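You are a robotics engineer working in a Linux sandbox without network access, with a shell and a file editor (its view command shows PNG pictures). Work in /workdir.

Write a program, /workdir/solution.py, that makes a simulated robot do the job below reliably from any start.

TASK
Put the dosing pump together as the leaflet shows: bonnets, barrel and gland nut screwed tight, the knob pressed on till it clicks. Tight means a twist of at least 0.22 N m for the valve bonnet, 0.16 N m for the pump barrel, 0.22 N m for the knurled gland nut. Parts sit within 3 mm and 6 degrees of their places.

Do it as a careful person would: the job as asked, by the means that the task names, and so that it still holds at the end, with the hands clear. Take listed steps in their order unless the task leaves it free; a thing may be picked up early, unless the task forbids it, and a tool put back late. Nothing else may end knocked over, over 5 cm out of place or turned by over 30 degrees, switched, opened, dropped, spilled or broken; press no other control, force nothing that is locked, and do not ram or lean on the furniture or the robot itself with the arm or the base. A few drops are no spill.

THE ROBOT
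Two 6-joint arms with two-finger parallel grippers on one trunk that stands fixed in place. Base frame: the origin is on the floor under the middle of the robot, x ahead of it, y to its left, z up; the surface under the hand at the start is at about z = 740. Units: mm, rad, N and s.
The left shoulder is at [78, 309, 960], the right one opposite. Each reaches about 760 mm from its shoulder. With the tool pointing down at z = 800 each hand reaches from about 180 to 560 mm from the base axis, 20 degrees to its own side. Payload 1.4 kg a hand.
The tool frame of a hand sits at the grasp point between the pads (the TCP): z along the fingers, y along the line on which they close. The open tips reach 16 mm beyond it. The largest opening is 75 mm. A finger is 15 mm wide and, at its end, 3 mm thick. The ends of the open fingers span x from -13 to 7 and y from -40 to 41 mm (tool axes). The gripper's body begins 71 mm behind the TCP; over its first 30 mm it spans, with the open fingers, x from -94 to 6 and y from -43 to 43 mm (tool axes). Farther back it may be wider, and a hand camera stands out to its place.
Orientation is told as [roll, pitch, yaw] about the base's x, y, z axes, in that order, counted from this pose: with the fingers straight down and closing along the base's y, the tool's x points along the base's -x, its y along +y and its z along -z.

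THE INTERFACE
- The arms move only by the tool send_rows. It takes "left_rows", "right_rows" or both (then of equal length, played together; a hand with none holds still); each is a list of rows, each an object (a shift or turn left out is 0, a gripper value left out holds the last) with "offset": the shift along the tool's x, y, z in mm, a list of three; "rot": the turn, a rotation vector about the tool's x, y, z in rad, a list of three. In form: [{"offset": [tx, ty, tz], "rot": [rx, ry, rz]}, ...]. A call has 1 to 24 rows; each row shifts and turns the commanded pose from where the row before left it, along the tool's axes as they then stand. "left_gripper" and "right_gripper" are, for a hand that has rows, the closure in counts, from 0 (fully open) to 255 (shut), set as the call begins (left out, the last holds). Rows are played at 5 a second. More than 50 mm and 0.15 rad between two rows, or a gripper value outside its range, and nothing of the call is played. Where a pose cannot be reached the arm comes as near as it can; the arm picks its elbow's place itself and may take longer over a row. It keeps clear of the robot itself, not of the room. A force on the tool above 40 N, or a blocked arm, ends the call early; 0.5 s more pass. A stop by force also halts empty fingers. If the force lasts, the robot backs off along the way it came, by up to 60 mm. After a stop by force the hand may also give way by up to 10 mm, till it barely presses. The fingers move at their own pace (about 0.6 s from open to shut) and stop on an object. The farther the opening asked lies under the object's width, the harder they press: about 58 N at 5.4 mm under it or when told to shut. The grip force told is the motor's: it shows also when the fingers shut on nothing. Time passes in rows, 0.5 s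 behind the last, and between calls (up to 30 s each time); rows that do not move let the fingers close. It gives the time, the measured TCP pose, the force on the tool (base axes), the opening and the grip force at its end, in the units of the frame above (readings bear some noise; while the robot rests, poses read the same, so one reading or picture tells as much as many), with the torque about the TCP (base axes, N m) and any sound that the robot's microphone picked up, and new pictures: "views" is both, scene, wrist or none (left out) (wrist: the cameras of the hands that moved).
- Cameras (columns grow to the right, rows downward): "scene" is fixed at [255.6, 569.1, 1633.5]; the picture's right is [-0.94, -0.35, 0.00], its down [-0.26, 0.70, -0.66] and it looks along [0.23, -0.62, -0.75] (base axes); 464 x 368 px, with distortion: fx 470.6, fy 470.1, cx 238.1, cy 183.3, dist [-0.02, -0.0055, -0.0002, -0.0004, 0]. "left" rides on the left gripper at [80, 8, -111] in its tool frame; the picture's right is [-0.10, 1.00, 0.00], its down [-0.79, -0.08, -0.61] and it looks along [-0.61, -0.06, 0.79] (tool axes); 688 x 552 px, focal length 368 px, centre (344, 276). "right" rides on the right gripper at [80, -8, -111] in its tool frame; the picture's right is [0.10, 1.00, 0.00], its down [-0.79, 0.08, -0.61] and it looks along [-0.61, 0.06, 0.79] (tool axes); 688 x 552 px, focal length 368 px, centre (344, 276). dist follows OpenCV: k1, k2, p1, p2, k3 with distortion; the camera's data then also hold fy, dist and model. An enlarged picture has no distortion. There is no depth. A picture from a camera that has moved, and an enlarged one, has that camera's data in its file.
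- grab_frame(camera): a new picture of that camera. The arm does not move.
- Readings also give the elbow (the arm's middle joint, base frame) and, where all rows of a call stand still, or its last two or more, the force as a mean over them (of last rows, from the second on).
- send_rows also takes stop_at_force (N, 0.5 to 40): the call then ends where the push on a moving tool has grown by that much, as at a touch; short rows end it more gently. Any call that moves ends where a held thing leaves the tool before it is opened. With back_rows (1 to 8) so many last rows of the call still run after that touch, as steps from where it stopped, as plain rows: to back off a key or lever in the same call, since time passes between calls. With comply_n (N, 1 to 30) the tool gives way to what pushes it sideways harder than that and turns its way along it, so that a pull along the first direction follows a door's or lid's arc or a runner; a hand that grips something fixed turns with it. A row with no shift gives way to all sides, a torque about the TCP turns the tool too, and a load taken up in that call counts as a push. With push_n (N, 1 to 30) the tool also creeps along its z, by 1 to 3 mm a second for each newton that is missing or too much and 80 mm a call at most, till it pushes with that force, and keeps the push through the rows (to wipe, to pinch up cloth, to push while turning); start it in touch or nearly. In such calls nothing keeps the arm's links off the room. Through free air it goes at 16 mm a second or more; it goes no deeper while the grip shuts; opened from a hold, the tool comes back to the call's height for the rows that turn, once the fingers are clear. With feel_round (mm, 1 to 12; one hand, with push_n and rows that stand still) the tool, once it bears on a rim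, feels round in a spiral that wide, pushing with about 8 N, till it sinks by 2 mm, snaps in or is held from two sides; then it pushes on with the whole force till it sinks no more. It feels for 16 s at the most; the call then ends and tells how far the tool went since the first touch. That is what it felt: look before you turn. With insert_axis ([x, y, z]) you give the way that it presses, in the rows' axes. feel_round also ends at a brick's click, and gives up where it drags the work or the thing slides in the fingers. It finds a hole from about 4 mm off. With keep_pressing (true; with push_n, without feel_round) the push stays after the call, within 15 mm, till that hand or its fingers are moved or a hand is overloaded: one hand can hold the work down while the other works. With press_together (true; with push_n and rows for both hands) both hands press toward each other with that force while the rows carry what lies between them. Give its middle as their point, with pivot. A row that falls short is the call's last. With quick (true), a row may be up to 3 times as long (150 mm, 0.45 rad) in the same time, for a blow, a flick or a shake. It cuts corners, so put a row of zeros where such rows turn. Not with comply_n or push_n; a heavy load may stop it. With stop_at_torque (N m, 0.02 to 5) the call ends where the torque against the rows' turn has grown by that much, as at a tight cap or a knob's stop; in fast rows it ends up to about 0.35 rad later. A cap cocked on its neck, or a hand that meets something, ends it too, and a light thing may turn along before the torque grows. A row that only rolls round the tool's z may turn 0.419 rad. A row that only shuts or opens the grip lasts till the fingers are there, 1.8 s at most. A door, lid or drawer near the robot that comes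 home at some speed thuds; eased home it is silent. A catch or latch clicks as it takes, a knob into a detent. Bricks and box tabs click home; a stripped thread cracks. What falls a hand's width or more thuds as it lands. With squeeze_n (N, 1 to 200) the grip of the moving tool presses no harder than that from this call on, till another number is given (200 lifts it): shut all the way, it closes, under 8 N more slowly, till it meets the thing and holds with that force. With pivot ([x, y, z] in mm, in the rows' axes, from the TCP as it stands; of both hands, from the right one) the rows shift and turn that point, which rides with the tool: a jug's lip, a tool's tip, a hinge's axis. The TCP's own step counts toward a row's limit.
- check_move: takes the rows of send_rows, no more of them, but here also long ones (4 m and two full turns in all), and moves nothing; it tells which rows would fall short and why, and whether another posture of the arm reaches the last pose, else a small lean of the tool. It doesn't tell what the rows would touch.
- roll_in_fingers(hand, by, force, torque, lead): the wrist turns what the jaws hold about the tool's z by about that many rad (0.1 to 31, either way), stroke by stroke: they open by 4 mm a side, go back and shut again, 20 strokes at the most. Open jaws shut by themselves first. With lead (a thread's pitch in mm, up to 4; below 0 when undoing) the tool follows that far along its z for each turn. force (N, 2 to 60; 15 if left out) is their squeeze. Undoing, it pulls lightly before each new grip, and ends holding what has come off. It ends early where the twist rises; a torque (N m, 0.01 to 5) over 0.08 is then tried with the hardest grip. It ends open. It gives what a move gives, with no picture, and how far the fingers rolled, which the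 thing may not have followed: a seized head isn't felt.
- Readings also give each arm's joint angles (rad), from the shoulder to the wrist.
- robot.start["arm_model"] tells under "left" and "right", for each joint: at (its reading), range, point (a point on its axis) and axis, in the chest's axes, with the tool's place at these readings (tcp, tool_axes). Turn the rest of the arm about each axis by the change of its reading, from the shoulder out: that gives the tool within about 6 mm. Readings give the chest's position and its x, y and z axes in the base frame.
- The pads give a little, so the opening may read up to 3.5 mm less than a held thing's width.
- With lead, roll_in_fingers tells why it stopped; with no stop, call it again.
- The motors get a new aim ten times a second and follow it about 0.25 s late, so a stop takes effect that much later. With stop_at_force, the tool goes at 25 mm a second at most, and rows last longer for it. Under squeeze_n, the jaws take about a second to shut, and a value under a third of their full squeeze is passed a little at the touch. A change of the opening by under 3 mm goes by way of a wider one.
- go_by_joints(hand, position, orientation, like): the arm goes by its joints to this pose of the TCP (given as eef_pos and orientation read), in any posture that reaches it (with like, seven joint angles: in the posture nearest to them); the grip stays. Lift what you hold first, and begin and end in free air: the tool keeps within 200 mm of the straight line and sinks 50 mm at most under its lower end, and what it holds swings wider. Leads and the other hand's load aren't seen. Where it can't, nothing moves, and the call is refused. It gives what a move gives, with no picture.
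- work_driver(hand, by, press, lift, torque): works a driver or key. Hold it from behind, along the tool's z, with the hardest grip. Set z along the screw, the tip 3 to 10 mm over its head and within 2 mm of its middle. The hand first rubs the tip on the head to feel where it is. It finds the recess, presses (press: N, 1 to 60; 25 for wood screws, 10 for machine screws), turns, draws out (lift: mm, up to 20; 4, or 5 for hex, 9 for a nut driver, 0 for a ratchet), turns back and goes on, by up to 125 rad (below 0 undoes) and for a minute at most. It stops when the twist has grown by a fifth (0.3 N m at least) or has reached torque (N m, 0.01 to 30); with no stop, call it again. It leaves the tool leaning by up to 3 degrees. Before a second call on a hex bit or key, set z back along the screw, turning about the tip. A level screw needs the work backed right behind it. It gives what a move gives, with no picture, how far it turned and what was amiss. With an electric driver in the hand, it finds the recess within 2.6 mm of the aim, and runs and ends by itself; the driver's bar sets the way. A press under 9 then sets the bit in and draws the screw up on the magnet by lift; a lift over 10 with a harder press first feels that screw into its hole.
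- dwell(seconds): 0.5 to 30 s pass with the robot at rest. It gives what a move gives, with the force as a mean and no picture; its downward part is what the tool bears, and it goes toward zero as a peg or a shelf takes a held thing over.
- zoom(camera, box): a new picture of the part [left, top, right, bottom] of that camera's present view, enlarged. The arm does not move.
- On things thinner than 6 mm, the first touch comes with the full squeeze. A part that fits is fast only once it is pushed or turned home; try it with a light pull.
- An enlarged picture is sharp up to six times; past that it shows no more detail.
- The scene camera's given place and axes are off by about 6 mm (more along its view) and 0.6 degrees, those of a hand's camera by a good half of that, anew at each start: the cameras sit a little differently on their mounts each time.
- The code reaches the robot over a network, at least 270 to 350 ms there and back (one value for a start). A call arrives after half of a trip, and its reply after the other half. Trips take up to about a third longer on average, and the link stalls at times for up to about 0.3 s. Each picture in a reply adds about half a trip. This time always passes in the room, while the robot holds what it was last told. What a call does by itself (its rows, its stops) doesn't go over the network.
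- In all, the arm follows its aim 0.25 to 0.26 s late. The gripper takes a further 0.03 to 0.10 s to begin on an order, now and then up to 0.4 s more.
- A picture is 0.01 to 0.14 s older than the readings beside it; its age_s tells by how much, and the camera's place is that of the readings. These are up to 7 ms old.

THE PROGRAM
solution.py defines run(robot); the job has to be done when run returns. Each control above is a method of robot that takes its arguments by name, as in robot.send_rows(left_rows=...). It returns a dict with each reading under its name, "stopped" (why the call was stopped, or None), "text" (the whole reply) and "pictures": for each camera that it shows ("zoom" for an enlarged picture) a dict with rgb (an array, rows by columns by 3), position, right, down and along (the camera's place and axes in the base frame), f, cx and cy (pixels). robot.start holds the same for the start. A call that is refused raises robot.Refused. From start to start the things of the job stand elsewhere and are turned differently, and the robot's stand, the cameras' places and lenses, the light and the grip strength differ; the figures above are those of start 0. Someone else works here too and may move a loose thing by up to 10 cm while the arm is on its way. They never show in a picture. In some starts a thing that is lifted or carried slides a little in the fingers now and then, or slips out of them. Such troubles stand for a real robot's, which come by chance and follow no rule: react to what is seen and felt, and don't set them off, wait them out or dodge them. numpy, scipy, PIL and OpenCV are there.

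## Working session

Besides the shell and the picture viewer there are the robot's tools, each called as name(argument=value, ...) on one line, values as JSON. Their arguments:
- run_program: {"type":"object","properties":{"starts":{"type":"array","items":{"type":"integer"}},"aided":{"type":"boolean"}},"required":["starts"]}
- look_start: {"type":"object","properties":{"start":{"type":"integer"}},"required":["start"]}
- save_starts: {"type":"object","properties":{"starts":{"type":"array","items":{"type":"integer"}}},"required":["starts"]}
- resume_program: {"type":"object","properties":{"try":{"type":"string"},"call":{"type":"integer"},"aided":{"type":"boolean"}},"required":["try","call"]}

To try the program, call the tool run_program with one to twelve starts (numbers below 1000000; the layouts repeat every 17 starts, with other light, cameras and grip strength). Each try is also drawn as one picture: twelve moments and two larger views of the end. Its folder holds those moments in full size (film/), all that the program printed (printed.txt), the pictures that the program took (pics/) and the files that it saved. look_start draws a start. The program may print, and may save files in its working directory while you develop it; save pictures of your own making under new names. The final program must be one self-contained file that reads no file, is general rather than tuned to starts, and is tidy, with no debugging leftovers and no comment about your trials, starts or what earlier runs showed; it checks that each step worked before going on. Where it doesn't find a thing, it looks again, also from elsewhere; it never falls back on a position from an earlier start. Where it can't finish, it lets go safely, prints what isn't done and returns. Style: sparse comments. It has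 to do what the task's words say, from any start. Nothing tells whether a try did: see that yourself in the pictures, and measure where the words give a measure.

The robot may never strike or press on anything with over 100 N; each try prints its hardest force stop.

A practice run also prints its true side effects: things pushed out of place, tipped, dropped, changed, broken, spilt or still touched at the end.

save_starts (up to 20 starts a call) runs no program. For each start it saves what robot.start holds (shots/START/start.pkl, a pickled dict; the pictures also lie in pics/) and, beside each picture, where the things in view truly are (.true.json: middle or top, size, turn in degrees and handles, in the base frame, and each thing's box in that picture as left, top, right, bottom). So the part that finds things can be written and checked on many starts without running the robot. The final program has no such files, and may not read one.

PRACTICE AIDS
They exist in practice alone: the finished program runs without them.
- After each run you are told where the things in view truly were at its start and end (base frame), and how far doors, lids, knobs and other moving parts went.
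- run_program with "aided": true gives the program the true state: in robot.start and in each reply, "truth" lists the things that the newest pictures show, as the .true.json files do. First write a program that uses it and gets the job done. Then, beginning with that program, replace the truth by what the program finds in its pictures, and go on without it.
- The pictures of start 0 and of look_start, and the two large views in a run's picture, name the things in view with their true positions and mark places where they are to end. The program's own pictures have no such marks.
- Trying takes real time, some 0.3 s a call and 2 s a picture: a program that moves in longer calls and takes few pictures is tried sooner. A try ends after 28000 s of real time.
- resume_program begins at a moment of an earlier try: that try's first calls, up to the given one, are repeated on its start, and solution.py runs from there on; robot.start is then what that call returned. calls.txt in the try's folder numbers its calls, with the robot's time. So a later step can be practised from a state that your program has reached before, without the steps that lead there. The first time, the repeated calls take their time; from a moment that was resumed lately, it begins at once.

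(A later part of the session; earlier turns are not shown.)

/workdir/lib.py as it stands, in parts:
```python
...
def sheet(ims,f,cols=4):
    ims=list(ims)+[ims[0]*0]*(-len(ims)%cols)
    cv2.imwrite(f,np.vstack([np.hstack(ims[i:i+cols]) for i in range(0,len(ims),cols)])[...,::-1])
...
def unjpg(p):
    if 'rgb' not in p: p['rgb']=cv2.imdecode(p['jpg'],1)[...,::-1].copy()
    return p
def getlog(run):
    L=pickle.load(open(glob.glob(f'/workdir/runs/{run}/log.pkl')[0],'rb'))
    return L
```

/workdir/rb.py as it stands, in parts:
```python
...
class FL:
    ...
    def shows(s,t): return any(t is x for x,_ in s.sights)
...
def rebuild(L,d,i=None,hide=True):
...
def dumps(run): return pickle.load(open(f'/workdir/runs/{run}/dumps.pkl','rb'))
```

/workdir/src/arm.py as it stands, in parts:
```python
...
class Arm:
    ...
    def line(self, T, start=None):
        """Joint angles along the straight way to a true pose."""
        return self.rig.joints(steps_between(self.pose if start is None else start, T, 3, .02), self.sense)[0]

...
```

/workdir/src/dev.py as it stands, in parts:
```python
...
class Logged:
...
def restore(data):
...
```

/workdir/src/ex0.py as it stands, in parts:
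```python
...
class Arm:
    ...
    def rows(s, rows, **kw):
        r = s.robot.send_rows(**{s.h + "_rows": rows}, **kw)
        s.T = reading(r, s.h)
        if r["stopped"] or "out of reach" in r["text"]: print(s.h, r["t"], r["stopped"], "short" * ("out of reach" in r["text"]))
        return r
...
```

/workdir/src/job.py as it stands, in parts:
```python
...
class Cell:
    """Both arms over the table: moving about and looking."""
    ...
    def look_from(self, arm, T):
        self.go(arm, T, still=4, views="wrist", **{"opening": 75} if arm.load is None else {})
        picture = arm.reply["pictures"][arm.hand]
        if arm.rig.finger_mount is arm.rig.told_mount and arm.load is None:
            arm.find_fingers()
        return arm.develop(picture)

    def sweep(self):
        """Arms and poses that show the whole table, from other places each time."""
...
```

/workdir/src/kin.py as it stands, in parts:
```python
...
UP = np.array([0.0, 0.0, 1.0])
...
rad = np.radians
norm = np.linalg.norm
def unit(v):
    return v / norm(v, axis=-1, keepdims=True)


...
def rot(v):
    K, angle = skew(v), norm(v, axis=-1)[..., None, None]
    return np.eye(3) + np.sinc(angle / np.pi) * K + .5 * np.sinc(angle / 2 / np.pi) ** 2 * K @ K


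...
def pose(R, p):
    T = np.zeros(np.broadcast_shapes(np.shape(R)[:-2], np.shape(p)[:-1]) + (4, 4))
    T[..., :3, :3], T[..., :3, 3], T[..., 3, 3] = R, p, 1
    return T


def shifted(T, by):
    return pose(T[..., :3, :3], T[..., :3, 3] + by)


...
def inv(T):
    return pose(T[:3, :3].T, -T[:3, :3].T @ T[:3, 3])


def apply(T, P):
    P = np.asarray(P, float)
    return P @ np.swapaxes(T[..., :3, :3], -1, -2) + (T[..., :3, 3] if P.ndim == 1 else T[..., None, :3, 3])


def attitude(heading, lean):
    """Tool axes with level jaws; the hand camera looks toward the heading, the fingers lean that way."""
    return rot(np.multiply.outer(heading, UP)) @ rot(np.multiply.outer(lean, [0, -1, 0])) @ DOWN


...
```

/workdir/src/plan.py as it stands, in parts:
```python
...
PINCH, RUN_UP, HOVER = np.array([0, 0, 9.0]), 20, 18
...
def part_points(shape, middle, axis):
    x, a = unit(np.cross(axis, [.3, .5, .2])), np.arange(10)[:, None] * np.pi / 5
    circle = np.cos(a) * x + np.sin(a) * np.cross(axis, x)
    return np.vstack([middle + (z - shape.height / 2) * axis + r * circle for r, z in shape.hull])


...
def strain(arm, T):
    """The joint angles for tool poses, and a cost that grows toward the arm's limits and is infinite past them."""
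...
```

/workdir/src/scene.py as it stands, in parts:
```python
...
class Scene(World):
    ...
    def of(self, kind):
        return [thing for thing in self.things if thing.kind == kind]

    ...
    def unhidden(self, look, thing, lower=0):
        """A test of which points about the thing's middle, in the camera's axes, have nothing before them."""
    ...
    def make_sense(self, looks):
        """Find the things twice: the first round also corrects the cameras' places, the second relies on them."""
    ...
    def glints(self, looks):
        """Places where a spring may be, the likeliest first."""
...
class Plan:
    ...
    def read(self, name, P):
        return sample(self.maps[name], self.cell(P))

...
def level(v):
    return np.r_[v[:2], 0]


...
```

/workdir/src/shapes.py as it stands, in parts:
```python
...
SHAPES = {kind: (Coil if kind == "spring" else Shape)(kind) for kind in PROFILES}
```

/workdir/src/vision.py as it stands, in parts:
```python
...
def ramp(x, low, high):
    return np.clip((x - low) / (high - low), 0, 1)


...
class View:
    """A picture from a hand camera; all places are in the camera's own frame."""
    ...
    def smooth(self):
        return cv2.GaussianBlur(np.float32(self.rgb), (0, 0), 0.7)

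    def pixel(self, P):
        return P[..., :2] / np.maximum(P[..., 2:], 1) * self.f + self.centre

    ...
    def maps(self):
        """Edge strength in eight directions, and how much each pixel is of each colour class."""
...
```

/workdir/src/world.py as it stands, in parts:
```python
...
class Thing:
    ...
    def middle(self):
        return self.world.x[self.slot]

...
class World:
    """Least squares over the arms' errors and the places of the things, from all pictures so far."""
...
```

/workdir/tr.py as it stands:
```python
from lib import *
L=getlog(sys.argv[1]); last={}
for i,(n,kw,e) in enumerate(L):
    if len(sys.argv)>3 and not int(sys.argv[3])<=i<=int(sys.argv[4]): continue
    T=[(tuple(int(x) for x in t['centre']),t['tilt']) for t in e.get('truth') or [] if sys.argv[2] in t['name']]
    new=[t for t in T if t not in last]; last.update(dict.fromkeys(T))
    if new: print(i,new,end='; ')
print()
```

```bash
cd /workdir && cat pv.py | head -20; python pv.py 030_start33 3 520 130 131 133 134 217 218; python tr.py 030_start33 "valve spring" 120 230 | head -20; grep -n "spring?" runs/030_start33/log.txt | awk '$6>0.3' | head -40
```

```text
from lib import *
L=getlog(sys.argv[1]); cols=int(sys.argv[2]); w=int(sys.argv[3]); ims=[]
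crop=eval(os.environ.get('CROP','None'))
for i in map(int,sys.argv[4:]):
    for c,p in L[i][2]['pictures'].items():
        im=unjpg(p)['rgb']
        if crop and c!='zoom': im=im[crop[1]:crop[3],crop[0]:crop[2]]
        ims.append(cv2.putText(cv2.resize(im,(w,w*4//5),interpolation=cv2.INTER_AREA if im.shape[1]>w else cv2.INTER_CUBIC),str(i),(2,14),0,.5,(255,255,0)))
sheet(ims,'v/a.png',cols)
120 [((525, 45, 756), 0)]; 122 [((473, 499, 748), 0)]; 
24:20 spring? [513.18 465.48 752.  ] 0.19 [523.44 472.35 759.4 ] [0.02 0.95 0.3 ]
27:22 spring? [501.27 470.01 752.  ] 0.00 [521.74 462.87 725.48] [0.05 0.97 0.22]
35:24 spring? [543.95 260.34 752.  ] 0.11 [559.56 277.29 728.99] [-0.56  0.81 -0.14]
46:26 spring? [434.17 124.13 752.  ] 0.07 [456.73 118.92 733.93] [ 0.98 -0.05  0.19]
48:28 spring? [419.14 472.92 752.  ] 0.18 [429.87 478.41 748.78] [0.03 1.   0.05]
52:31 spring? [ 568.82 -107.38  752.  ] 0.09 [ 581.11 -105.79  763.34] [0.69 0.72 0.01]
55:35 spring? [ 667.15 -296.02  752.  ] 0.19 [ 658.79 -281.92  772.57] [0.87 0.47 0.15]
58:38 spring? [454.06 465.56 752.  ] 0.00 [448.06 460.23 748.9 ] [0.24 0.97 0.06]
59:41 spring? [ 582.67 -494.47  752.  ] 0.22 [ 562.85 -480.13  790.71] [0.3  0.95 0.07]
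61:44 spring? [533.  483.3 752. ] 0.17 [550.53 476.16 730.64] [0.05 0.98 0.2 ]
65:48 spring? [ 398.65 -500.99  752.  ] 0.24 [ 411.91 -496.54  778.79] [ 0.04  0.99 -0.12]
66:50 spring? [ 365.62 -502.84  752.  ] 0.22 [ 362.66 -492.01  779.82] [ 0.06  0.99 -0.16]
67:52 spring? [ 441.46 -495.89  752.  ] 0.06 [ 428.27 -513.76  693.27] [ 0.99 -0.02 -0.12]
70:56 spring? [ 592.78 -492.51  752.  ] 0.12 [ 597.87 -483.8   750.05] [0.02 1.   0.08]
84:59 spring? [468.06  26.77 752.  ] 0.06 [470.59   9.21 740.07] [ 0.09  0.97 -0.22]
95:61 spring? [476.2  -17.08 752.  ] 0.06 [459.75 -22.62 758.65] [0.03 0.99 0.13]
112:65 spring? [427.8  260.52 752.  ] 0.15 [432.58 277.12 736.37] [1.   0.07 0.03]
120:67 spring? [249.92 133.47 752.  ] 0.16 [258.35 142.02 694.33] [ 0.99 -0.06  0.11]
133:71 spring? [447.94 -22.71 752.  ] 0.02 [441.89  -6.54 735.96] [0.98 0.18 0.1 ]
145:73 spring? [430.1  -32.09 752.  ] 0.14 [434.27 -20.45 751.32] [ 1.   -0.01  0.02]
147:75 spring? [ 263.55 -468.18  752.  ] 0.18 [ 259.02 -459.64  726.29] [-0.01  0.99  0.13]
149:79 spring? [456.36 507.35 752.  ] 0.63 [459.51 507.31 744.05] [0.03 0.   1.  ]
153:83 spring? [ 561.17 -507.99  752.  ] 0.14 [ 566.32 -496.33  742.14] [ 1.   -0.    0.02]
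154:86 spring? [ 567.69 -512.25  752.  ] 0.13 [ 567.79 -528.26  725.33] [-0.06  1.    0.01]
155:88 spring? [ 555.86 -510.46  752.  ] 0.16 [ 538.36 -516.05  749.92] [ 0.99 -0.11  0.09]
156:90 spring? [ 579.2  -513.58  752.  ] 0.21 [ 552.85 -490.22  772.5 ] [0.34 0.94 0.  ]
160:93 spring? [ 584.9  -487.45  752.  ] 0.12 [ 626.77 -482.31  713.12] [0.02 1.   0.05]
176:97 spring? [525.24 464.15 752.  ] 0.15 [534.62 477.48 757.3 ] [-0.03  0.99  0.16]
186:99 spring? [541.66 263.   752.  ] 0.12 [546.61 278.1  743.93] [0.11 0.99 0.12]
205:105 spring? [422.71 262.31 752.  ] 0.17 [433.45 276.77 742.37] [-0.14 -0.06  0.99]
216:107 spring? [425.44 219.28 752.  ] 0.21 [433.51 230.26 750.25] [ 0.99 -0.    0.14]
219:111 spring? [ 262.   -468.55  752.  ] 0.18 [ 258.41 -460.63  729.15] [-0.    0.99  0.11]
220:113 spring? [ 285.7  -496.02  752.  ] 0.27 [ 281.86 -502.53  757.19] [ 0.06  1.   -0.08]
224:116 spring? [252.56  59.37 752.  ] 0.16 [262.61  62.99 704.29] [ 1.   -0.04 -0.  ]
238:121 spring? [548.06 210.94 752.  ] 0.10 [568.33 190.52 733.94] [-0.38  0.83  0.41]
242:123 spring? [419.84 475.17 752.  ] 0.17 [433.74 476.64 759.08] [0.02 1.   0.04]
244:126 spring? [399.83 721.36 752.  ] 0.10 [435.69 735.23 740.88] [ 0.97 -0.12  0.19]
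245:128 spring? [564.01 712.5  752.  ] 0.08 [598.31 743.5  727.23] [ 0.9  -0.29  0.32]
261:131 spring? [519.26  57.88 752.  ] 0.36 [525.12  52.3  745.36] [-0.29  0.06  0.96]
439:201 spring? [509.8  165.79 752.  ] 0.13 [520.37 161.62 732.29] [ 0.94 -0.06  0.33]
```

View /workdir/v/a.png

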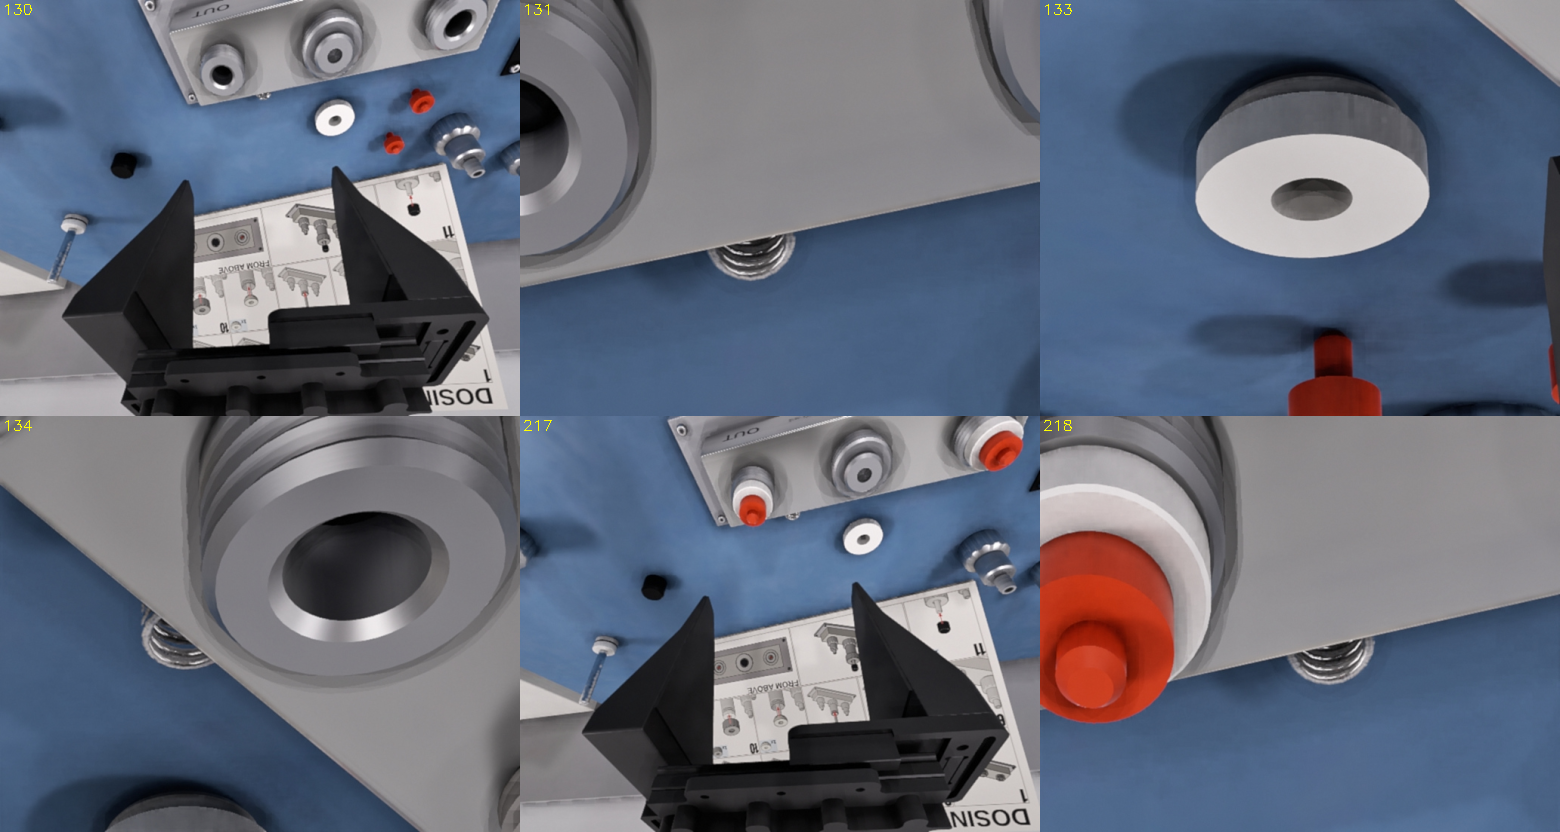

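```bash
cd /workdir && export OMP_NUM_THREADS=1 && ls runs/030_start33/state* | head -8; cat src/kin.py | sed -n 1,128p; cat > t15.py <<'EOF'
import os; os.environ['MODS']='kin shapes vision coil world scene arm plan job dev'
from lib import *
import lib
def log(*a): print(*a)
lib.log=log
class R: start={'pictures':{}}; Refused=Exception
lib.Logged(R)
lib.__dict__['__name__']='lib'
def cell(run,k=0):
    f=sorted(glob.glob(f'runs/{run}/state_*.pkl'),key=lambda s:int(s.split('_')[-1][:-4]))[k]
    return lib.restore(open(f,'rb').read())
EOF
cat > t16.py <<'EOF'
from t15 import *
c=cell('030_start33',1); sc=c.scene
print(sc.pump); print([(t.kind,t.middle.round().tolist()) for t in sc.things])
P=sc.pump; s=[t for t in sc.of('spring') if t.middle[1]<200][0]; print(apply(inv(P),s.middle), s.axis)
p=np.r_[P[0,3]+39.5,s.middle[1],763]
for arm in c.arms:
  for roll in (-30,-20,-10,0,10,20,30):
    out=[]
    for lean in range(0,40,3):
        R=attitude(0,rad(lean))@rot([rad(roll),0,0])
        T=pose(R,p-R@PINCH)
        cs=[strain(arm,shifted(T,h*UP))[1] for h in (0,30,50)]
        out.append('%4.1f'%max(cs))
    print(arm.hand,roll,*out)
EOF
python t16.py
```

```text
runs/030_start33/state_1064.pkl
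runs/030_start33/state_1141.pkl
runs/030_start33/state_1296.pkl
runs/030_start33/state_1478.pkl
runs/030_start33/state_151.pkl
runs/030_start33/state_167.pkl
runs/030_start33/state_182.pkl
runs/030_start33/state_196.pkl
from collections import Counter, namedtuple
from contextlib import suppress
from functools import lru_cache, partial
from itertools import chain, islice, product

import numpy as np
import cv2
from scipy.linalg import block_diag
from scipy.spatial.transform import Rotation

DOWN = np.diag([-1.0, 1.0, -1.0])
UP = np.array([0.0, 0.0, 1.0])
JOINTS = [0, 1, 3, 4, 5, 6]
TABLE = 740.0
rad = np.radians
norm = np.linalg.norm


def unit(v):
    return v / norm(v, axis=-1, keepdims=True)


def skew(v):
    return np.cross(np.eye(3), np.asarray(v, float)[..., None, :])


def rot(v):
    K, angle = skew(v), norm(v, axis=-1)[..., None, None]
    return np.eye(3) + np.sinc(angle / np.pi) * K + .5 * np.sinc(angle / 2 / np.pi) ** 2 * K @ K


def rotvec(R):
    return Rotation.from_matrix(R).as_rotvec()


def pose(R, p):
    T = np.zeros(np.broadcast_shapes(np.shape(R)[:-2], np.shape(p)[:-1]) + (4, 4))
    T[..., :3, :3], T[..., :3, 3], T[..., 3, 3] = R, p, 1
    return T


def shifted(T, by):
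    return pose(T[..., :3, :3], T[..., :3, 3] + by)


def twisted(T, twist):
    return pose(rot(twist[..., 3:]) @ T[..., :3, :3], T[..., :3, 3] + twist[..., :3])


def inv(T):
    return pose(T[:3, :3].T, -T[:3, :3].T @ T[:3, 3])


def apply(T, P):
    P = np.asarray(P, float)
    return P @ np.swapaxes(T[..., :3, :3], -1, -2) + (T[..., :3, 3] if P.ndim == 1 else T[..., None, :3, 3])


def attitude(heading, lean):
    """Tool axes with level jaws; the hand camera looks toward the heading, the fingers lean that way."""
    return rot(np.multiply.outer(heading, UP)) @ rot(np.multiply.outer(lean, [0, -1, 0])) @ DOWN


class Chain:
    def __init__(self, model, chest):
        pick = lambda key: np.array(model[key], float)[JOINTS]
        self.at, self.range = pick("at"), pick("range")
        self.point, self.axis = pick("point") + chest, unit(pick("axis"))
        self.home = pose(nearest_rotation(np.array(model["tool_axes"], float).T), np.array(model["tcp"]) + chest)
        p, a = self.point, self.axis
        self.base = p[0, :2]
        out = np.cross(a[1], UP)
        self.azimuth = np.arctan2(out[1], out[0])
        z = self.home[:3, 2]
        wrist = p[4] + a[4] * ((p[3] - p[4]) @ a[4])
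        flat = np.array([[(x - p[0]) @ out, x[2]] for x in (p[1], p[2], p[3], wrist)])
        self.shoulder = flat[0]
        links = np.diff(flat, axis=0)
        self.length = norm(links, axis=1)
        self.wrist = apply(inv(self.home), wrist)
        self.signs = np.array([a[0, 2], 1, 1, 1, np.sign(a[4] @ np.cross(a[1], z)), np.sign(a[5] @ z)])
        self.zero = np.zeros(6)
        self.zero = self.at - self.ik(self.home)[0]

    def fk(self, q, frames=False):
        """The tool's pose for one posture or a stack of them; with frames, also each joint's point and axis."""
        T, points, axes = np.broadcast_to(np.eye(4), q.shape[:-1] + (4, 4)), [], []
        for p, a, d in zip(self.point, self.axis, np.moveaxis(q - self.at, -1, 0)):
            points.append(T[..., :3, :3] @ p + T[..., :3, 3])
            axes.append(T[..., :3, :3] @ a)
            R = rot(np.multiply.outer(d, a))
            T = T @ pose(R, p - R @ p)
        return (T @ self.home, np.stack(points, -2), np.stack(axes, -2)) if frames else T @ self.home

    def ik(self, T):
        """Joint angles for one pose or a stack of them, and the stretch of the elbow (1 is straight)."""
        R, p = T[..., :3, :3], T[..., :3, 3]
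        w = p + R @ self.wrist
        d = w[..., :2] - self.base
        az = np.arctan2(d[..., 1], d[..., 0])
        out = np.stack([np.cos(az), np.sin(az), 0 * az], -1)
        side = np.cross(UP, out)
        z = R[..., 2]
        a4 = np.arctan2((z * out).sum(-1), z[..., 2]) % (2 * np.pi)
        swing = -np.arcsin(np.clip((z * side).sum(-1), -1, 1))
        l2, l3, l4 = self.length
        r = norm(d, axis=-1) - self.shoulder[0] - l4 * np.sin(a4)
        h = w[..., 2] - self.shoulder[1] - l4 * np.cos(a4)
        span = np.hypot(r, h)
        bend = np.arccos(np.clip((span ** 2 - l2 ** 2 - l3 ** 2) / (2 * l2 * l3), -1, 1))
        a2 = np.arctan2(r, h) - np.arctan2(l3 * np.sin(bend), l2 + l3 * np.cos(bend))
        hinge = unit(np.cross(side, z))
        roll = np.arctan2(-(hinge * R[..., 1]).sum(-1), (hinge * R[..., 0]).sum(-1))
        q = np.stack([az, a2, bend, a4 - a2 - bend, swing, roll], -1) * self.signs + self.zero
        return q, span / (l2 + l3)


def nearest_rotation(M):
    u, _, vt = np.linalg.svd(M)
    return u @ vt


def read_pose(reply, hand):
    return pose(Rotation.from_euler("xyz", reply[hand + "_orientation"]).as_matrix() @ DOWN, reply[hand + "_eef_pos"])


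def camera_pose(picture):
    return pose(nearest_rotation(np.array([picture[k] for k in ("right", "down", "along")]).T), picture["position"])
[[  0.02   1.     0.   476.29]
 [ -1.     0.02   0.   106.96]
 [  0.     0.     1.   740.  ]
 [  0.     0.     0.     1.  ]]
[('boss', [476.0, 107.0, 790.0]), ('port', [478.0, 29.0, 788.0]), ('port', [475.0, 185.0, 788.0]), ('knob', [586.0, -128.0, 750.0]), ('poppet', [560.0, 199.0, 755.0]), ('bonnet', [617.0, 249.0, 774.0]), ('nut', [323.0, 34.0, 753.0]), ('piston', [689.0, -276.0, 791.0]), ('seat', [370.0, 251.0, 749.0]), ('barrel', [492.0, -239.0, 780.0]), ('ring', [360.0, 113.0, 745.0]), ('bonnet', [674.0, 350.0, 774.0]), ('spring', [458.0, 507.0, 748.0]), ('poppet', [612.0, 184.0, 754.0]), ('spring', [517.0, 53.0, 757.0]), ('bush', [567.0, 118.0, 747.0]), ('seat', [478.0, 29.0, 796.0])]
[54.69 40.09 17.23] [-0.29  0.06  0.96]
right -30  inf  inf  inf  2.8  1.7  0.9  0.3  0.0  0.0  0.0  0.0  0.0  0.0  0.0
right -20  inf  inf  inf  inf  inf  2.6  1.5  0.7  0.2  0.0  0.0  0.0  0.0  0.0
right -10  inf  inf  inf  inf  inf  inf  inf  2.7  1.6  0.8  0.3  0.0  0.0  0.0
right 0  inf  inf  inf  inf  inf  inf  inf  inf  inf  inf  2.1  1.2  0.6  0.3
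right 10  inf  inf  inf  inf  inf  inf  inf  inf  inf  inf  inf  inf  inf  2.5
right 20  inf  inf  inf  inf  inf  inf  inf  inf  inf  inf  inf  inf  inf  inf
right 30  inf  inf  inf  inf  inf  inf  inf  inf  inf  inf  inf  inf  inf  inf
left -30  inf  inf  inf  inf  inf  inf  inf  inf  inf  inf  3.2  2.3  1.5  1.0
left -20  inf  inf  inf  inf  inf  inf  inf  2.7  1.7  1.0  0.5  0.3  0.3  0.4
left -10  inf  inf  inf  inf  inf  2.0  1.1  0.4  0.1  0.1  0.1  0.1  0.2  0.2
left 0  inf  inf  inf  2.0  1.1  0.4  0.0  0.0  0.0  0.0  0.0  0.0  0.0  0.0
left 10  inf  2.5  1.4  0.6  0.1  0.0  0.0  0.0  0.0  0.0  0.0  0.0  0.0  0.0
left 20  2.0  1.0  0.4  0.0  0.0  0.0  0.0  0.0  0.0  0.0  0.0  0.0  0.0  0.0
left 30  1.0  0.4  0.2  0.2  0.2  0.1  0.1  0.1  0.1  0.1  0.0  0.0  0.0  0.0
```

```bash
cd /workdir && export OMP_NUM_THREADS=1 && cat rb.py lib.py && python - <<'EOF'
from lib import *
L=getlog('030_start33')
out=[]
for i,(n,kw,r) in enumerate(L):
    if r.get('pictures') and 'zoom' not in r['pictures']:
        s=[t['centre'] for t in r.get('truth',[]) if 'spring' in t['name'] and abs(t['centre'][1]-45)<9 and t['centre'][2]<770]
        if s: out.append(i)
print(out)
EOF
```

```text
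import os; os.environ.setdefault('MODS','kin shapes vision coil world scene arm plan')
from lib import *
class FL:
    def __init__(s,C,view): s.camera,s.view,s.sights=C,view,[]
    def shows(s,t): return any(t is x for x,_ in s.sights)
def mkview(p,d):
    p=unjpg(dict(p)); v=View(p['rgb'],p['f'],np.array([p['cx'],p['cy']])-.5,np.ones(p['rgb'].shape[:2],np.uint8),d['table'])
    v.free&=mask_fingers(v,inv(d['M']),d['width'],1.2)
    return v
def rebuild(L,d,i=None,hide=True):
    p=list(L[d['i'] if i is None else i][2]['pictures'].values())[0]; v=mkview(p,d); sc=Scene()
    if d['load'] and hide: k,m,ax=d['load']; v.hide(SHAPES[k],apply(inv(d['M']),m),ax@d['M'][:3,:3])
    sc.boxes=[Box(T,h) for T,h in d['boxes']]; look=FL(d['C'],v)
    if sc.boxes and sc.boxes[0].half[1]==210: sc.leaflet=sc.boxes[0].T@inv(pose(rot(rad([0,27,0])),[103,0,115]))
    for k,m,ax,seen in d['things']:
        t=Thing(sc,SHAPES[k],m,UP if ax[2]==1 else ax,None,1); sc.things.append(t)
        if seen: look.sights.append((t,Sight(t.shape,apply(inv(d['C']),m),ax@d['C'][:3,:3],None,1)))
    return sc,look
def dumps(run): return pickle.load(open(f'/workdir/runs/{run}/dumps.pkl','rb'))
import sys,json,glob,pickle,time,os
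def log(*a): pass
for _m in os.environ.get('MODS','kin shapes vision').split(): exec(compile(open(f'/workdir/src/{_m}.py').read(),f'src/{_m}.py','exec'))
np.set_printoptions(precision=2,suppress=True,linewidth=200)
def load(f):
    p=json.load(open(f[:-4]+'.json')); p['rgb']=cv2.imread(f)[...,::-1].copy(); return p
def campose(p):
    u,_,vt=np.linalg.svd(np.array([p['right'],p['down'],p['along']],float).T);return pose(u@vt,p['position'])
def rdg(r,h): return pose(Rotation.from_euler("xyz", r[h + "_orientation"]).as_matrix() @ DOWN, r[h + "_eef_pos"])
def sheet(ims,f,cols=4):
    ims=list(ims)+[ims[0]*0]*(-len(ims)%cols)
    cv2.imwrite(f,np.vstack([np.hstack(ims[i:i+cols]) for i in range(0,len(ims),cols)])[...,::-1])
def dots(im,uv,col=(0,255,0),r=12):
    for p in uv: cv2.circle(im,tuple(np.round(np.clip(p,-1e4,1e4)*16).astype(int)),r,col,-1,cv2.LINE_AA,4)
RUNS=sorted(glob.glob('/workdir/runs/00[78]_start*'),key=lambda s:int(s.split('start')[1]))
def unjpg(p):
    if 'rgb' not in p: p['rgb']=cv2.imdecode(p['jpg'],1)[...,::-1].copy()
    return p
def getlog(run):
    L=pickle.load(open(glob.glob(f'/workdir/runs/{run}/log.pkl')[0],'rb'))
    return L
[8, 16, 18, 23, 25, 57, 64, 70, 94, 96, 98, 102, 104, 120, 129, 130, 132, 137, 143, 151, 185, 199, 200, 203, 206, 209, 211, 213, 216, 217, 219, 223, 224, 227, 229, 232, 235, 237, 239, 241, 242, 244, 267, 269, 271, 273, 276, 306, 308, 310, 312, 317, 319, 321, 332, 338, 339, 341, 343, 346, 347, 349, 351, 353, 354, 355, 357, 358, 360, 362, 364, 372, 392, 393, 397, 398, 402, 404, 407, 410, 412, 414, 416, 417, 419, 436, 438, 440, 442, 445, 447, 451, 453, 454, 456, 459, 473, 474, 476, 478, 479, 482, 489, 498, 500, 502, 504, 507, 508, 510, 512, 514, 515, 517, 519, 521, 522, 524, 526, 528, 530, 532, 534, 537, 565, 567, 569, 578, 580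, 582, 585, 586, 588, 590, 591, 592, 594, 595, 599, 602, 604, 612, 614, 634, 635, 639, 640, 643, 646, 649, 651, 653, 655, 656, 658, 675, 677, 679, 681, 686, 690, 692, 693, 695, 697, 703, 712, 713, 715, 717, 722, 735, 737, 739, 742, 743, 745, 747, 749, 750, 752, 754, 756, 757, 759, 761, 763, 765, 768, 769, 772, 800, 802, 805, 811, 813, 815, 818, 819, 821, 823, 825, 826, 827, 829, 830, 832, 834, 842, 844, 864, 865, 869, 870, 873, 876, 879, 881, 883, 885, 886, 888, 907, 909, 911, 913, 918, 943, 946, 948, 950, 955, 966, 968, 970, 972, 975, 976, 978, 980, 982, 983, 985, 989, 993, 994, 996, 998, 1000, 1001, 1005, 1009, 1011, 1012, 1014, 1016, 1018, 1019, 1021, 1023, 1025, 1026, 1027, 1029, 1030, 1032, 1034, 1040, 1042, 1062, 1063, 1067, 1068, 1071, 1074, 1077, 1079, 1081, 1083, 1084, 1086, 1101, 1103, 1105, 1107, 1116, 1119, 1120, 1122, 1124, 1137, 1138, 1140, 1144, 1145, 1148, 1151, 1154, 1156, 1158, 1161, 1162, 1164, 1187, 1189, 1191, 1193, 1196, 1226, 1228, 1230, 1232, 1235, 1239, 1241, 1243, 1246, 1247, 1249, 1251, 1253, 1254, 1255, 1257, 1258, 1260, 1262, 1264, 1266, 1274, 1294, 1295, 1299, 1300, 1303, 1306, 1309, 1311, 1313, 1316, 1317, 1319, 1336, 1338, 1340, 1342, 1345, 1347, 1351, 1378, 1381, 1383, 1385, 1392, 1403, 1405, 1407, 1410, 1411, 1413, 1415, 1417, 1418, 1420, 1422, 1424, 1425, 1427, 1429, 1431, 1433, 1435, 1438, 1439, 1442, 1470, 1472, 1475]
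```

```bash
cd /workdir && export OMP_NUM_THREADS=1 && cat > an23.py <<'EOF'
from rb import *
run='030_start33'; L=getlog(run); D=dumps(run); rows=[]
for d in D:
    pics=L[d['i']][2]['pictures']
    if not pics or 'zoom' in pics or not d['boxes']: continue
    boss=[m for k,m,a,s in d['things'] if k=='boss'][0]
    p=np.r_[boss[:2]+[40.5,-54],756]; C=d['C']
    if C[0,3]<440: continue
    sc,look=rebuild(L,d); t=Thing(World(),SHAPES['spring'],p,UP,None,1)
    sc.things=[x for x in sc.things if x.kind!='spring']
    P=apply(inv(C),part_points(t.shape,p,UP)); m=apply(inv(C),p)
    if m[2]<50: continue
    vis=np.mean(look.view.shows(look.view.pixel(P))&sc.unhidden(look,t,-8)(P-m))
    if vis>.15:
        u=np.int32(look.view.pixel(m)); im=np.pad(look.view.rgb,((40,40),(40,40),(0,0)))[u[1]:u[1]+80,u[0]:u[0]+80]
        if im.shape[:2]==(80,80): rows.append((vis,d['i'],C[:3,3],m[2],im))
rows.sort(key=lambda r:-r[0])
for r in rows[:24]: print(*r[:4])
sheet([cv2.putText(cv2.resize(r[4],(240,240),interpolation=cv2.INTER_CUBIC),str(r[1]),(2,14),0,.5,(255,255,0)) for r in rows[:18]],'v/a.png',6)
EOF
python an23.py
```

```text
0.925 206 [ 491.54 -162.61  928.75] 260.2849233087162
0.925 232 [ 492.55 -163.64  929.02] 261.4817160416749
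0.925 407 [ 491.34 -163.44  929.8 ] 261.2057407626439
0.925 646 [ 493.   -161.55  929.81] 259.4233827646449
0.925 876 [ 493.34 -160.17  931.58] 259.3293908675699
0.925 1074 [ 491.59 -162.88  930.17] 261.0708357657791
0.925 1151 [ 491.84 -163.02  930.19] 261.10508428725126
0.925 1306 [ 490.44 -163.4   930.71] 261.666141818755
0.9 216 [480.92 194.14 927.11] 207.9462911452449
0.9 241 [477.56 195.08 922.69] 208.73248299891657
0.9 416 [475.94 195.4  923.42] 209.68073438285933
0.9 655 [478.25 195.13 923.95] 209.26013198432815
0.9 885 [476.4  195.91 922.74] 209.78942673854692
0.9 1083 [477.58 195.51 923.93] 209.62974479566708
0.9 1161 [477.21 196.42 920.17] 209.01832727349102
0.9 1316 [477.19 195.93 919.17] 207.52953673714222
0.55 120 [446.12 278.35 946.46] 267.4294353679361
0.5 640 [442.49 215.95 965.32] 267.90528629657723
0.25 398 [442.23 217.9  965.25] 268.8955829597496
0.225 1068 [443.65 216.9  966.09] 268.08130004426755
0.225 1145 [443.43 218.4  965.49] 268.68913508633705
0.225 1300 [443.87 218.97 967.07] 269.4805692322947
0.175 870 [442.89 220.06 965.56] 269.26697952766284
```

View /workdir/v/a.png

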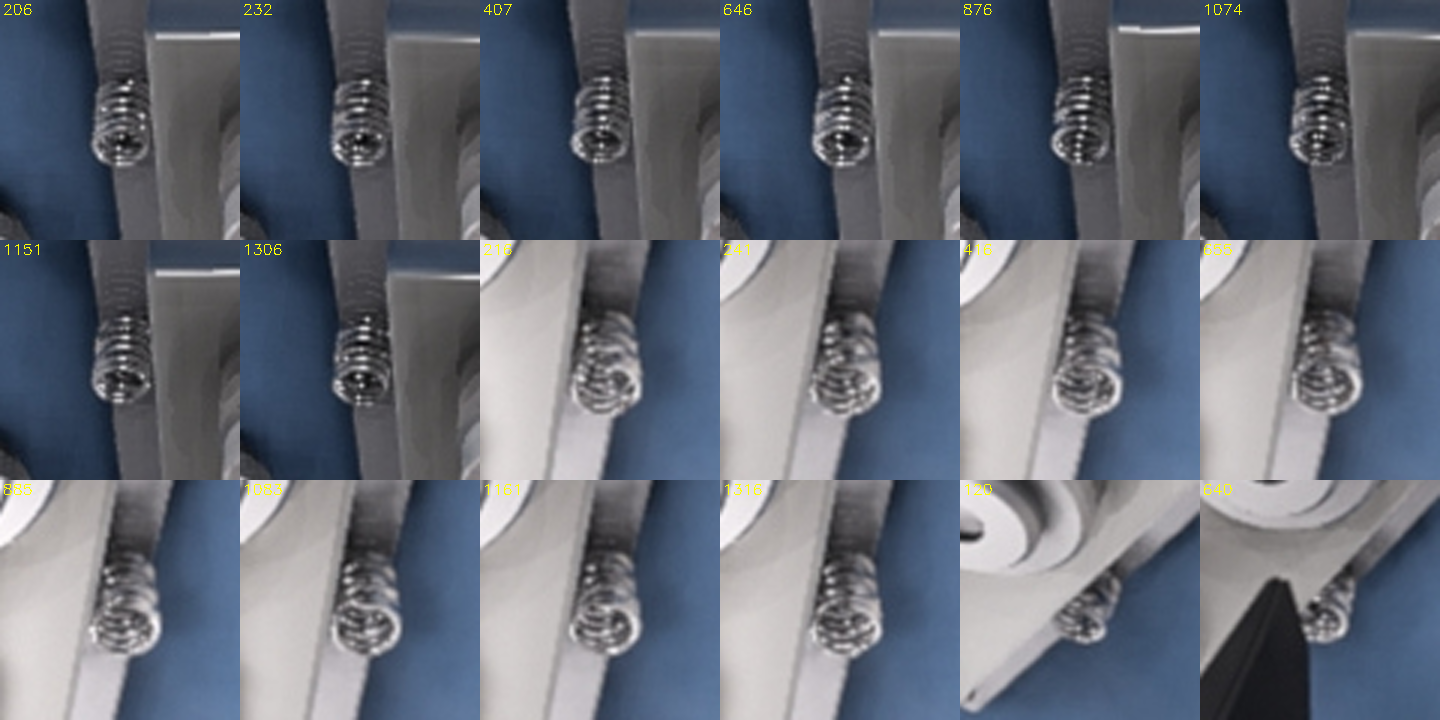

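```bash
cd /workdir && export OMP_NUM_THREADS=1 && cat > an24.py <<'EOF'
from rb import *
import copy
def variants(view):
    m=view.maps
    gx,gy=(cv2.Sobel(view.smooth,-1,k,1-k,scale=1/8) for k in (1,0)); light=(view.smooth.mean(2)+30)**2
    xx,xy,yy=((a*b).sum(2)/light for a,b in ((gx,gx),(gx,gy),(gy,gy)))
    rough=np.sqrt(xx+yy); r=cv2.GaussianBlur(ramp(rough,.05,.25),(0,0),.8)
    X,Y,Z=(cv2.GaussianBlur(a,(0,0),2) for a in (xx,xy,yy)); small=np.sqrt(np.maximum((X+Z)/2-np.hypot((X-Z)/2,Y),0))
    return dict(old=m['sparkle'].copy(),rough=r,rough2=cv2.GaussianBlur(ramp(rough,.03,.15),(0,0),.8),iso=ramp(small,.02,.08),mix=.5*m['sparkle']+.5*ramp(small,.02,.08))
res={}
for run,sel in (('030_start33',[206,216,120,640,130,217]),('030_start33',range(0,20)),('030_start94',range(0,70)),('030_start29',range(0,30)),('030_start28',range(0,30))):
    L=getlog(run); D=dumps(run)
    last=[d for d in D if sum(k=='spring' for k,*_ in d['things'])==2][3]
    S=[m for k,m,a,s in last['things'] if k=='spring']; boss0=[m for k,m,a,s in last['things'] if k=='boss'][0]
    n=0
    for d in D:
        pics=L[d['i']][2]['pictures']
        if not pics or 'zoom' in pics or not d['boxes'] or d['load']: continue
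        if (d['i'] not in sel) if isinstance(sel,list) else (d['i']>sel[-1]+60 or n>9): continue
        sc,look=rebuild(L,d); sc.things=[x for x in sc.things if x.kind!='spring']; C=d['C']
        boss=sc.of('boss')[0].middle; ps=[]
        for p in S:
            p=p+level(boss-boss0); t=Thing(World(),SHAPES['spring'],p,UP,None,1); P=apply(inv(C),part_points(t.shape,p,UP)); m=apply(inv(C),p)
            if 50<m[2]<600 and np.mean(look.view.shows(look.view.pixel(P))&sc.unhidden(look,t,-8)(P-m))>.4: ps.append((p,m[2]))
        if not ps: continue
        n+=1; V=variants(look.view); line={}
        for name,im in V.items():
            look.view.maps['sparkle']=np.float32(im); G=sc.glints([look])
            line[name]=[next((k for k,g in enumerate(G) if norm(np.cross(unit(g-C[:3,3]),g-p))<10),-1) for p,_ in ps]
        print(run,d['i'],[int(z) for _,z in ps],line,flush=True)
EOF
python an24.py
```

```text
030_start33 120 [266] {'old': [-1], 'rough': [0], 'rough2': [0], 'iso': [0], 'mix': [0]}
030_start33 206 [260] {'old': [-1], 'rough': [7], 'rough2': [7], 'iso': [0], 'mix': [1]}
030_start33 216 [207] {'old': [0], 'rough': [2], 'rough2': [2], 'iso': [0], 'mix': [0]}
030_start33 640 [267] {'old': [0], 'rough': [0], 'rough2': [0], 'iso': [0], 'mix': [0]}
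030_start33 19 [180] {'old': [0], 'rough': [0], 'rough2': [0], 'iso': [1], 'mix': [0]}
030_start33 21 [192] {'old': [0], 'rough': [0], 'rough2': [0], 'iso': [0], 'mix': [0]}
030_start33 27 [243] {'old': [0], 'rough': [0], 'rough2': [0], 'iso': [0], 'mix': [0]}
030_start33 37 [228] {'old': [0], 'rough': [1], 'rough2': [0], 'iso': [0], 'mix': [0]}
030_start33 57 [322] {'old': [-1], 'rough': [0], 'rough2': [0], 'iso': [0], 'mix': [0]}
030_start33 77 [380] {'old': [0], 'rough': [1], 'rough2': [0], 'iso': [0], 'mix': [0]}
030_start33 78 [215] {'old': [0], 'rough': [0], 'rough2': [0], 'iso': [0], 'mix': [0]}
030_start94 19 [213] {'old': [0], 'rough': [0], 'rough2': [1], 'iso': [2], 'mix': [0]}
030_start94 21 [212, 252] {'old': [0, 1], 'rough': [1, 5], 'rough2': [0, 4], 'iso': [1, 5], 'mix': [1, 3]}
030_start94 23 [201] {'old': [0], 'rough': [0], 'rough2': [1], 'iso': [1], 'mix': [0]}
030_start94 35 [222, 264] {'old': [3, 0], 'rough': [0, 3], 'rough2': [0, 3], 'iso': [0, 2], 'mix': [0, 3]}
030_start94 37 [200] {'old': [0], 'rough': [0], 'rough2': [0], 'iso': [0], 'mix': [0]}
030_start94 57 [425] {'old': [-1], 'rough': [-1], 'rough2': [-1], 'iso': [1], 'mix': [2]}
030_start94 70 [319] {'old': [2], 'rough': [3], 'rough2': [3], 'iso': [1], 'mix': [1]}
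030_start94 72 [304] {'old': [3], 'rough': [8], 'rough2': [2], 'iso': [5], 'mix': [4]}
030_start94 74 [323] {'old': [2], 'rough': [2], 'rough2': [3], 'iso': [3], 'mix': [2]}
030_start94 76 [351, 419] {'old': [0, 3], 'rough': [2, -1], 'rough2': [0, -1], 'iso': [2, -1], 'mix': [0, -1]}
030_start29 19 [214] {'old': [0], 'rough': [0], 'rough2': [1], 'iso': [0], 'mix': [0]}
030_start29 21 [251, 213] {'old': [2, 0], 'rough': [2, 1], 'rough2': [1, 0], 'iso': [2, 1], 'mix': [1, 0]}
030_start29 23 [240, 213] {'old': [2, 0], 'rough': [1, 0], 'rough2': [3, 0], 'iso': [2, 1], 'mix': [1, 0]}
030_start29 27 [226, 177] {'old': [1, 0], 'rough': [3, 1], 'rough2': [4, 0], 'iso': [2, 0], 'mix': [1, 0]}
030_start29 58 [218] {'old': [0], 'rough': [0], 'rough2': [0], 'iso': [0], 'mix': [0]}
030_start29 62 [203, 149] {'old': [1, 0], 'rough': [3, 0], 'rough2': [3, 0], 'iso': [1, 0], 'mix': [1, 0]}
030_start28 20 [217] {'old': [0], 'rough': [0], 'rough2': [0], 'iso': [0], 'mix': [0]}
030_start28 22 [213] {'old': [0], 'rough': [0], 'rough2': [0], 'iso': [2], 'mix': [0]}
030_start28 37 [273] {'old': [0], 'rough': [0], 'rough2': [0], 'iso': [0], 'mix': [0]}
030_start28 56 [265] {'old': [0], 'rough': [0], 'rough2': [0], 'iso': [0], 'mix': [0]}
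030_start28 71 [279] {'old': [0], 'rough': [0], 'rough2': [0], 'iso': [0], 'mix': [0]}
030_start28 89 [162] {'old': [0], 'rough': [0], 'rough2': [0], 'iso': [0], 'mix': [0]}
```

```bash
cd /workdir && export OMP_NUM_THREADS=1 && cat > an25.py <<'EOF'
import os; os.environ['MODS']='kin shapes vision coil world scene arm plan job'
from lib import *
import lib
class Done(Exception): pass
class Replay:
    Refused=type('R',(Exception,),{})
    def __init__(s,L):
        s.L,s.i=L,0; s.start=s.fix(L[0][2])
    def fix(s,r):
        for p in r['pictures'].values(): unjpg(p)
        return r
    def __getattr__(s,name):
        def call(**kw):
            s.i+=1; assert s.L[s.i][0]==name,(s.i,name,s.L[s.i][0]); return s.fix(s.L[s.i][2])
        return call
def variants(view):
    m=view.maps
    gx,gy=(cv2.Sobel(view.smooth,-1,k,1-k,scale=1/8) for k in (1,0)); light=(view.smooth.mean(2)+30)**2
    xx,xy,yy=((a*b).sum(2)/light for a,b in ((gx,gx),(gx,gy),(gy,gy)))
    X,Y,Z=(cv2.GaussianBlur(a,(0,0),2) for a in (xx,xy,yy)); small=np.sqrt(np.maximum((X+Z)/2-np.hypot((X-Z)/2,Y),0))
    return dict(old=m['sparkle'].copy(),mix=.5*m['sparkle']+.5*ramp(small,.02,.08),mix2=.5*m['sparkle']+.5*ramp(small,.015,.05))
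for run in sys.argv[1:]:
    L=getlog(run); D=dumps(run)
    last=[d for d in D if sum(k=='spring' for k,*_ in d['things'])==2]
    if not last: continue
    last=last[min(3,len(last)-1)]
    S=[m for k,m,a,s in last['things'] if k=='spring']; boss0=[m for k,m,a,s in last['things'] if k=='boss'][0]
    c=Cell(Replay(L))
    try: looks=[c.look_from(arm,T) for arm,T in c.sweep()]
    except AssertionError as e: print(run,e); continue
    c.scene.make_sense(looks); sc=c.scene
    V=[variants(l.view) for l in looks]; line={}
    plain=View.maps
    for name in V[0]:
        over={id(l.view):np.float32(v[name]) for l,v in zip(looks,V)}
        View.maps=property(lambda s:dict(plain.fget(s),sparkle=over[id(s)]))
        G=sc.glints(looks); View.maps=plain
        line[name]=[next((k for k,g in enumerate(G) if norm(level(g-p-(sc.of('boss')[0].middle-boss0)))<16),-1) for p in S]
    print(run,[p.round().tolist() for p in S],line,flush=True)
EOF
(python an25.py 030_start33 030_start94 028_start19 028_start21 028_start27 027_start6 027_start14 > /tmp/a1.txt 2>&1 &  python an25.py 030_start28 030_start29 028_start22 028_start24 027_start20 027_start15 027_start0 > /tmp/a2.txt 2>&1; wait); cat /tmp/a1.txt /tmp/a2.txt
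```

```text
Traceback (most recent call last):
  File "/workdir/an25.py", line 23, in <module>
    L=getlog(run); D=dumps(run)
                     ^^^^^
NameError: name 'dumps' is not defined
Traceback (most recent call last):
  File "/workdir/an25.py", line 23, in <module>
    L=getlog(run); D=dumps(run)
                     ^^^^^
NameError: name 'dumps' is not defined
```

```bash
cd /workdir && export OMP_NUM_THREADS=1 && sed -i "s|D=dumps(run)|D=pickle.load(open(f'runs/{run}/dumps.pkl','rb'))|" an25.py && (python an25.py 030_start33 030_start94 028_start19 028_start21 028_start27 027_start6 027_start14 > /tmp/a1.txt 2>&1 &  python an25.py 030_start28 030_start29 028_start22 028_start24 027_start20 027_start15 027_start0 > /tmp/a2.txt 2>&1; wait); cat /tmp/a1.txt /tmp/a2.txt
```

```text
030_start33 [[458.0, 507.0, 748.0], [517.0, 53.0, 757.0]] {'old': [-1, -1], 'mix': [-1, 2], 'mix2': [-1, 11]}
030_start94 [[429.0, 139.0, 748.0], [533.0, 150.0, 766.0]] {'old': [0, 1], 'mix': [0, 2], 'mix2': [0, -1]}
028_start19 [[446.0, 354.0, 748.0], [413.0, 160.0, 748.0]] {'old': [0, 1], 'mix': [0, 1], 'mix2': [0, 1]}
028_start21 [[427.0, 591.0, 748.0], [401.0, 551.0, 748.0]] {'old': [0, 1], 'mix': [5, 2], 'mix2': [6, 4]}
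028_start27 [[585.0, -12.0, 748.0], [480.0, 336.0, 748.0]] {'old': [0, 1], 'mix': [0, 1], 'mix2': [0, 1]}
027_start6 [[290.0, 50.0, 748.0], [385.0, 78.0, 822.0]] {'old': [0, -1], 'mix': [0, -1], 'mix2': [0, -1]}
027_start14 [[242.0, 340.0, 748.0], [348.0, 397.0, 748.0]] {'old': [0, 2], 'mix': [0, 1], 'mix2': [0, 1]}
030_start28 [[560.0, 470.0, 748.0], [343.0, 310.0, 748.0]] {'old': [0, 1], 'mix': [0, 1], 'mix2': [0, 1]}
030_start29 [[416.0, 111.0, 748.0], [353.0, 140.0, 748.0]] {'old': [0, 1], 'mix': [0, 1], 'mix2': [0, 1]}
028_start22 [[622.0, 207.0, 748.0], [508.0, 488.0, 748.0]] {'old': [0, 1], 'mix': [0, 1], 'mix2': [0, 1]}
028_start24 [[305.0, 172.0, 748.0], [437.0, 97.0, 756.0]] {'old': [0, 4], 'mix': [0, 1], 'mix2': [0, 1]}
027_start20 [[291.0, 102.0, 748.0], [308.0, 73.0, 748.0]] {'old': [0, 1], 'mix': [1, 0], 'mix2': [1, 0]}
027_start15 [[484.0, -40.0, 748.0], [466.0, -124.0, 748.0]] {'old': [0, 1], 'mix': [5, 4], 'mix2': [-1, 6]}
027_start0 [[316.0, 54.0, 748.0], [580.0, 94.0, 748.0]] {'old': [0, 1], 'mix': [0, 1], 'mix2': [0, 1]}
```

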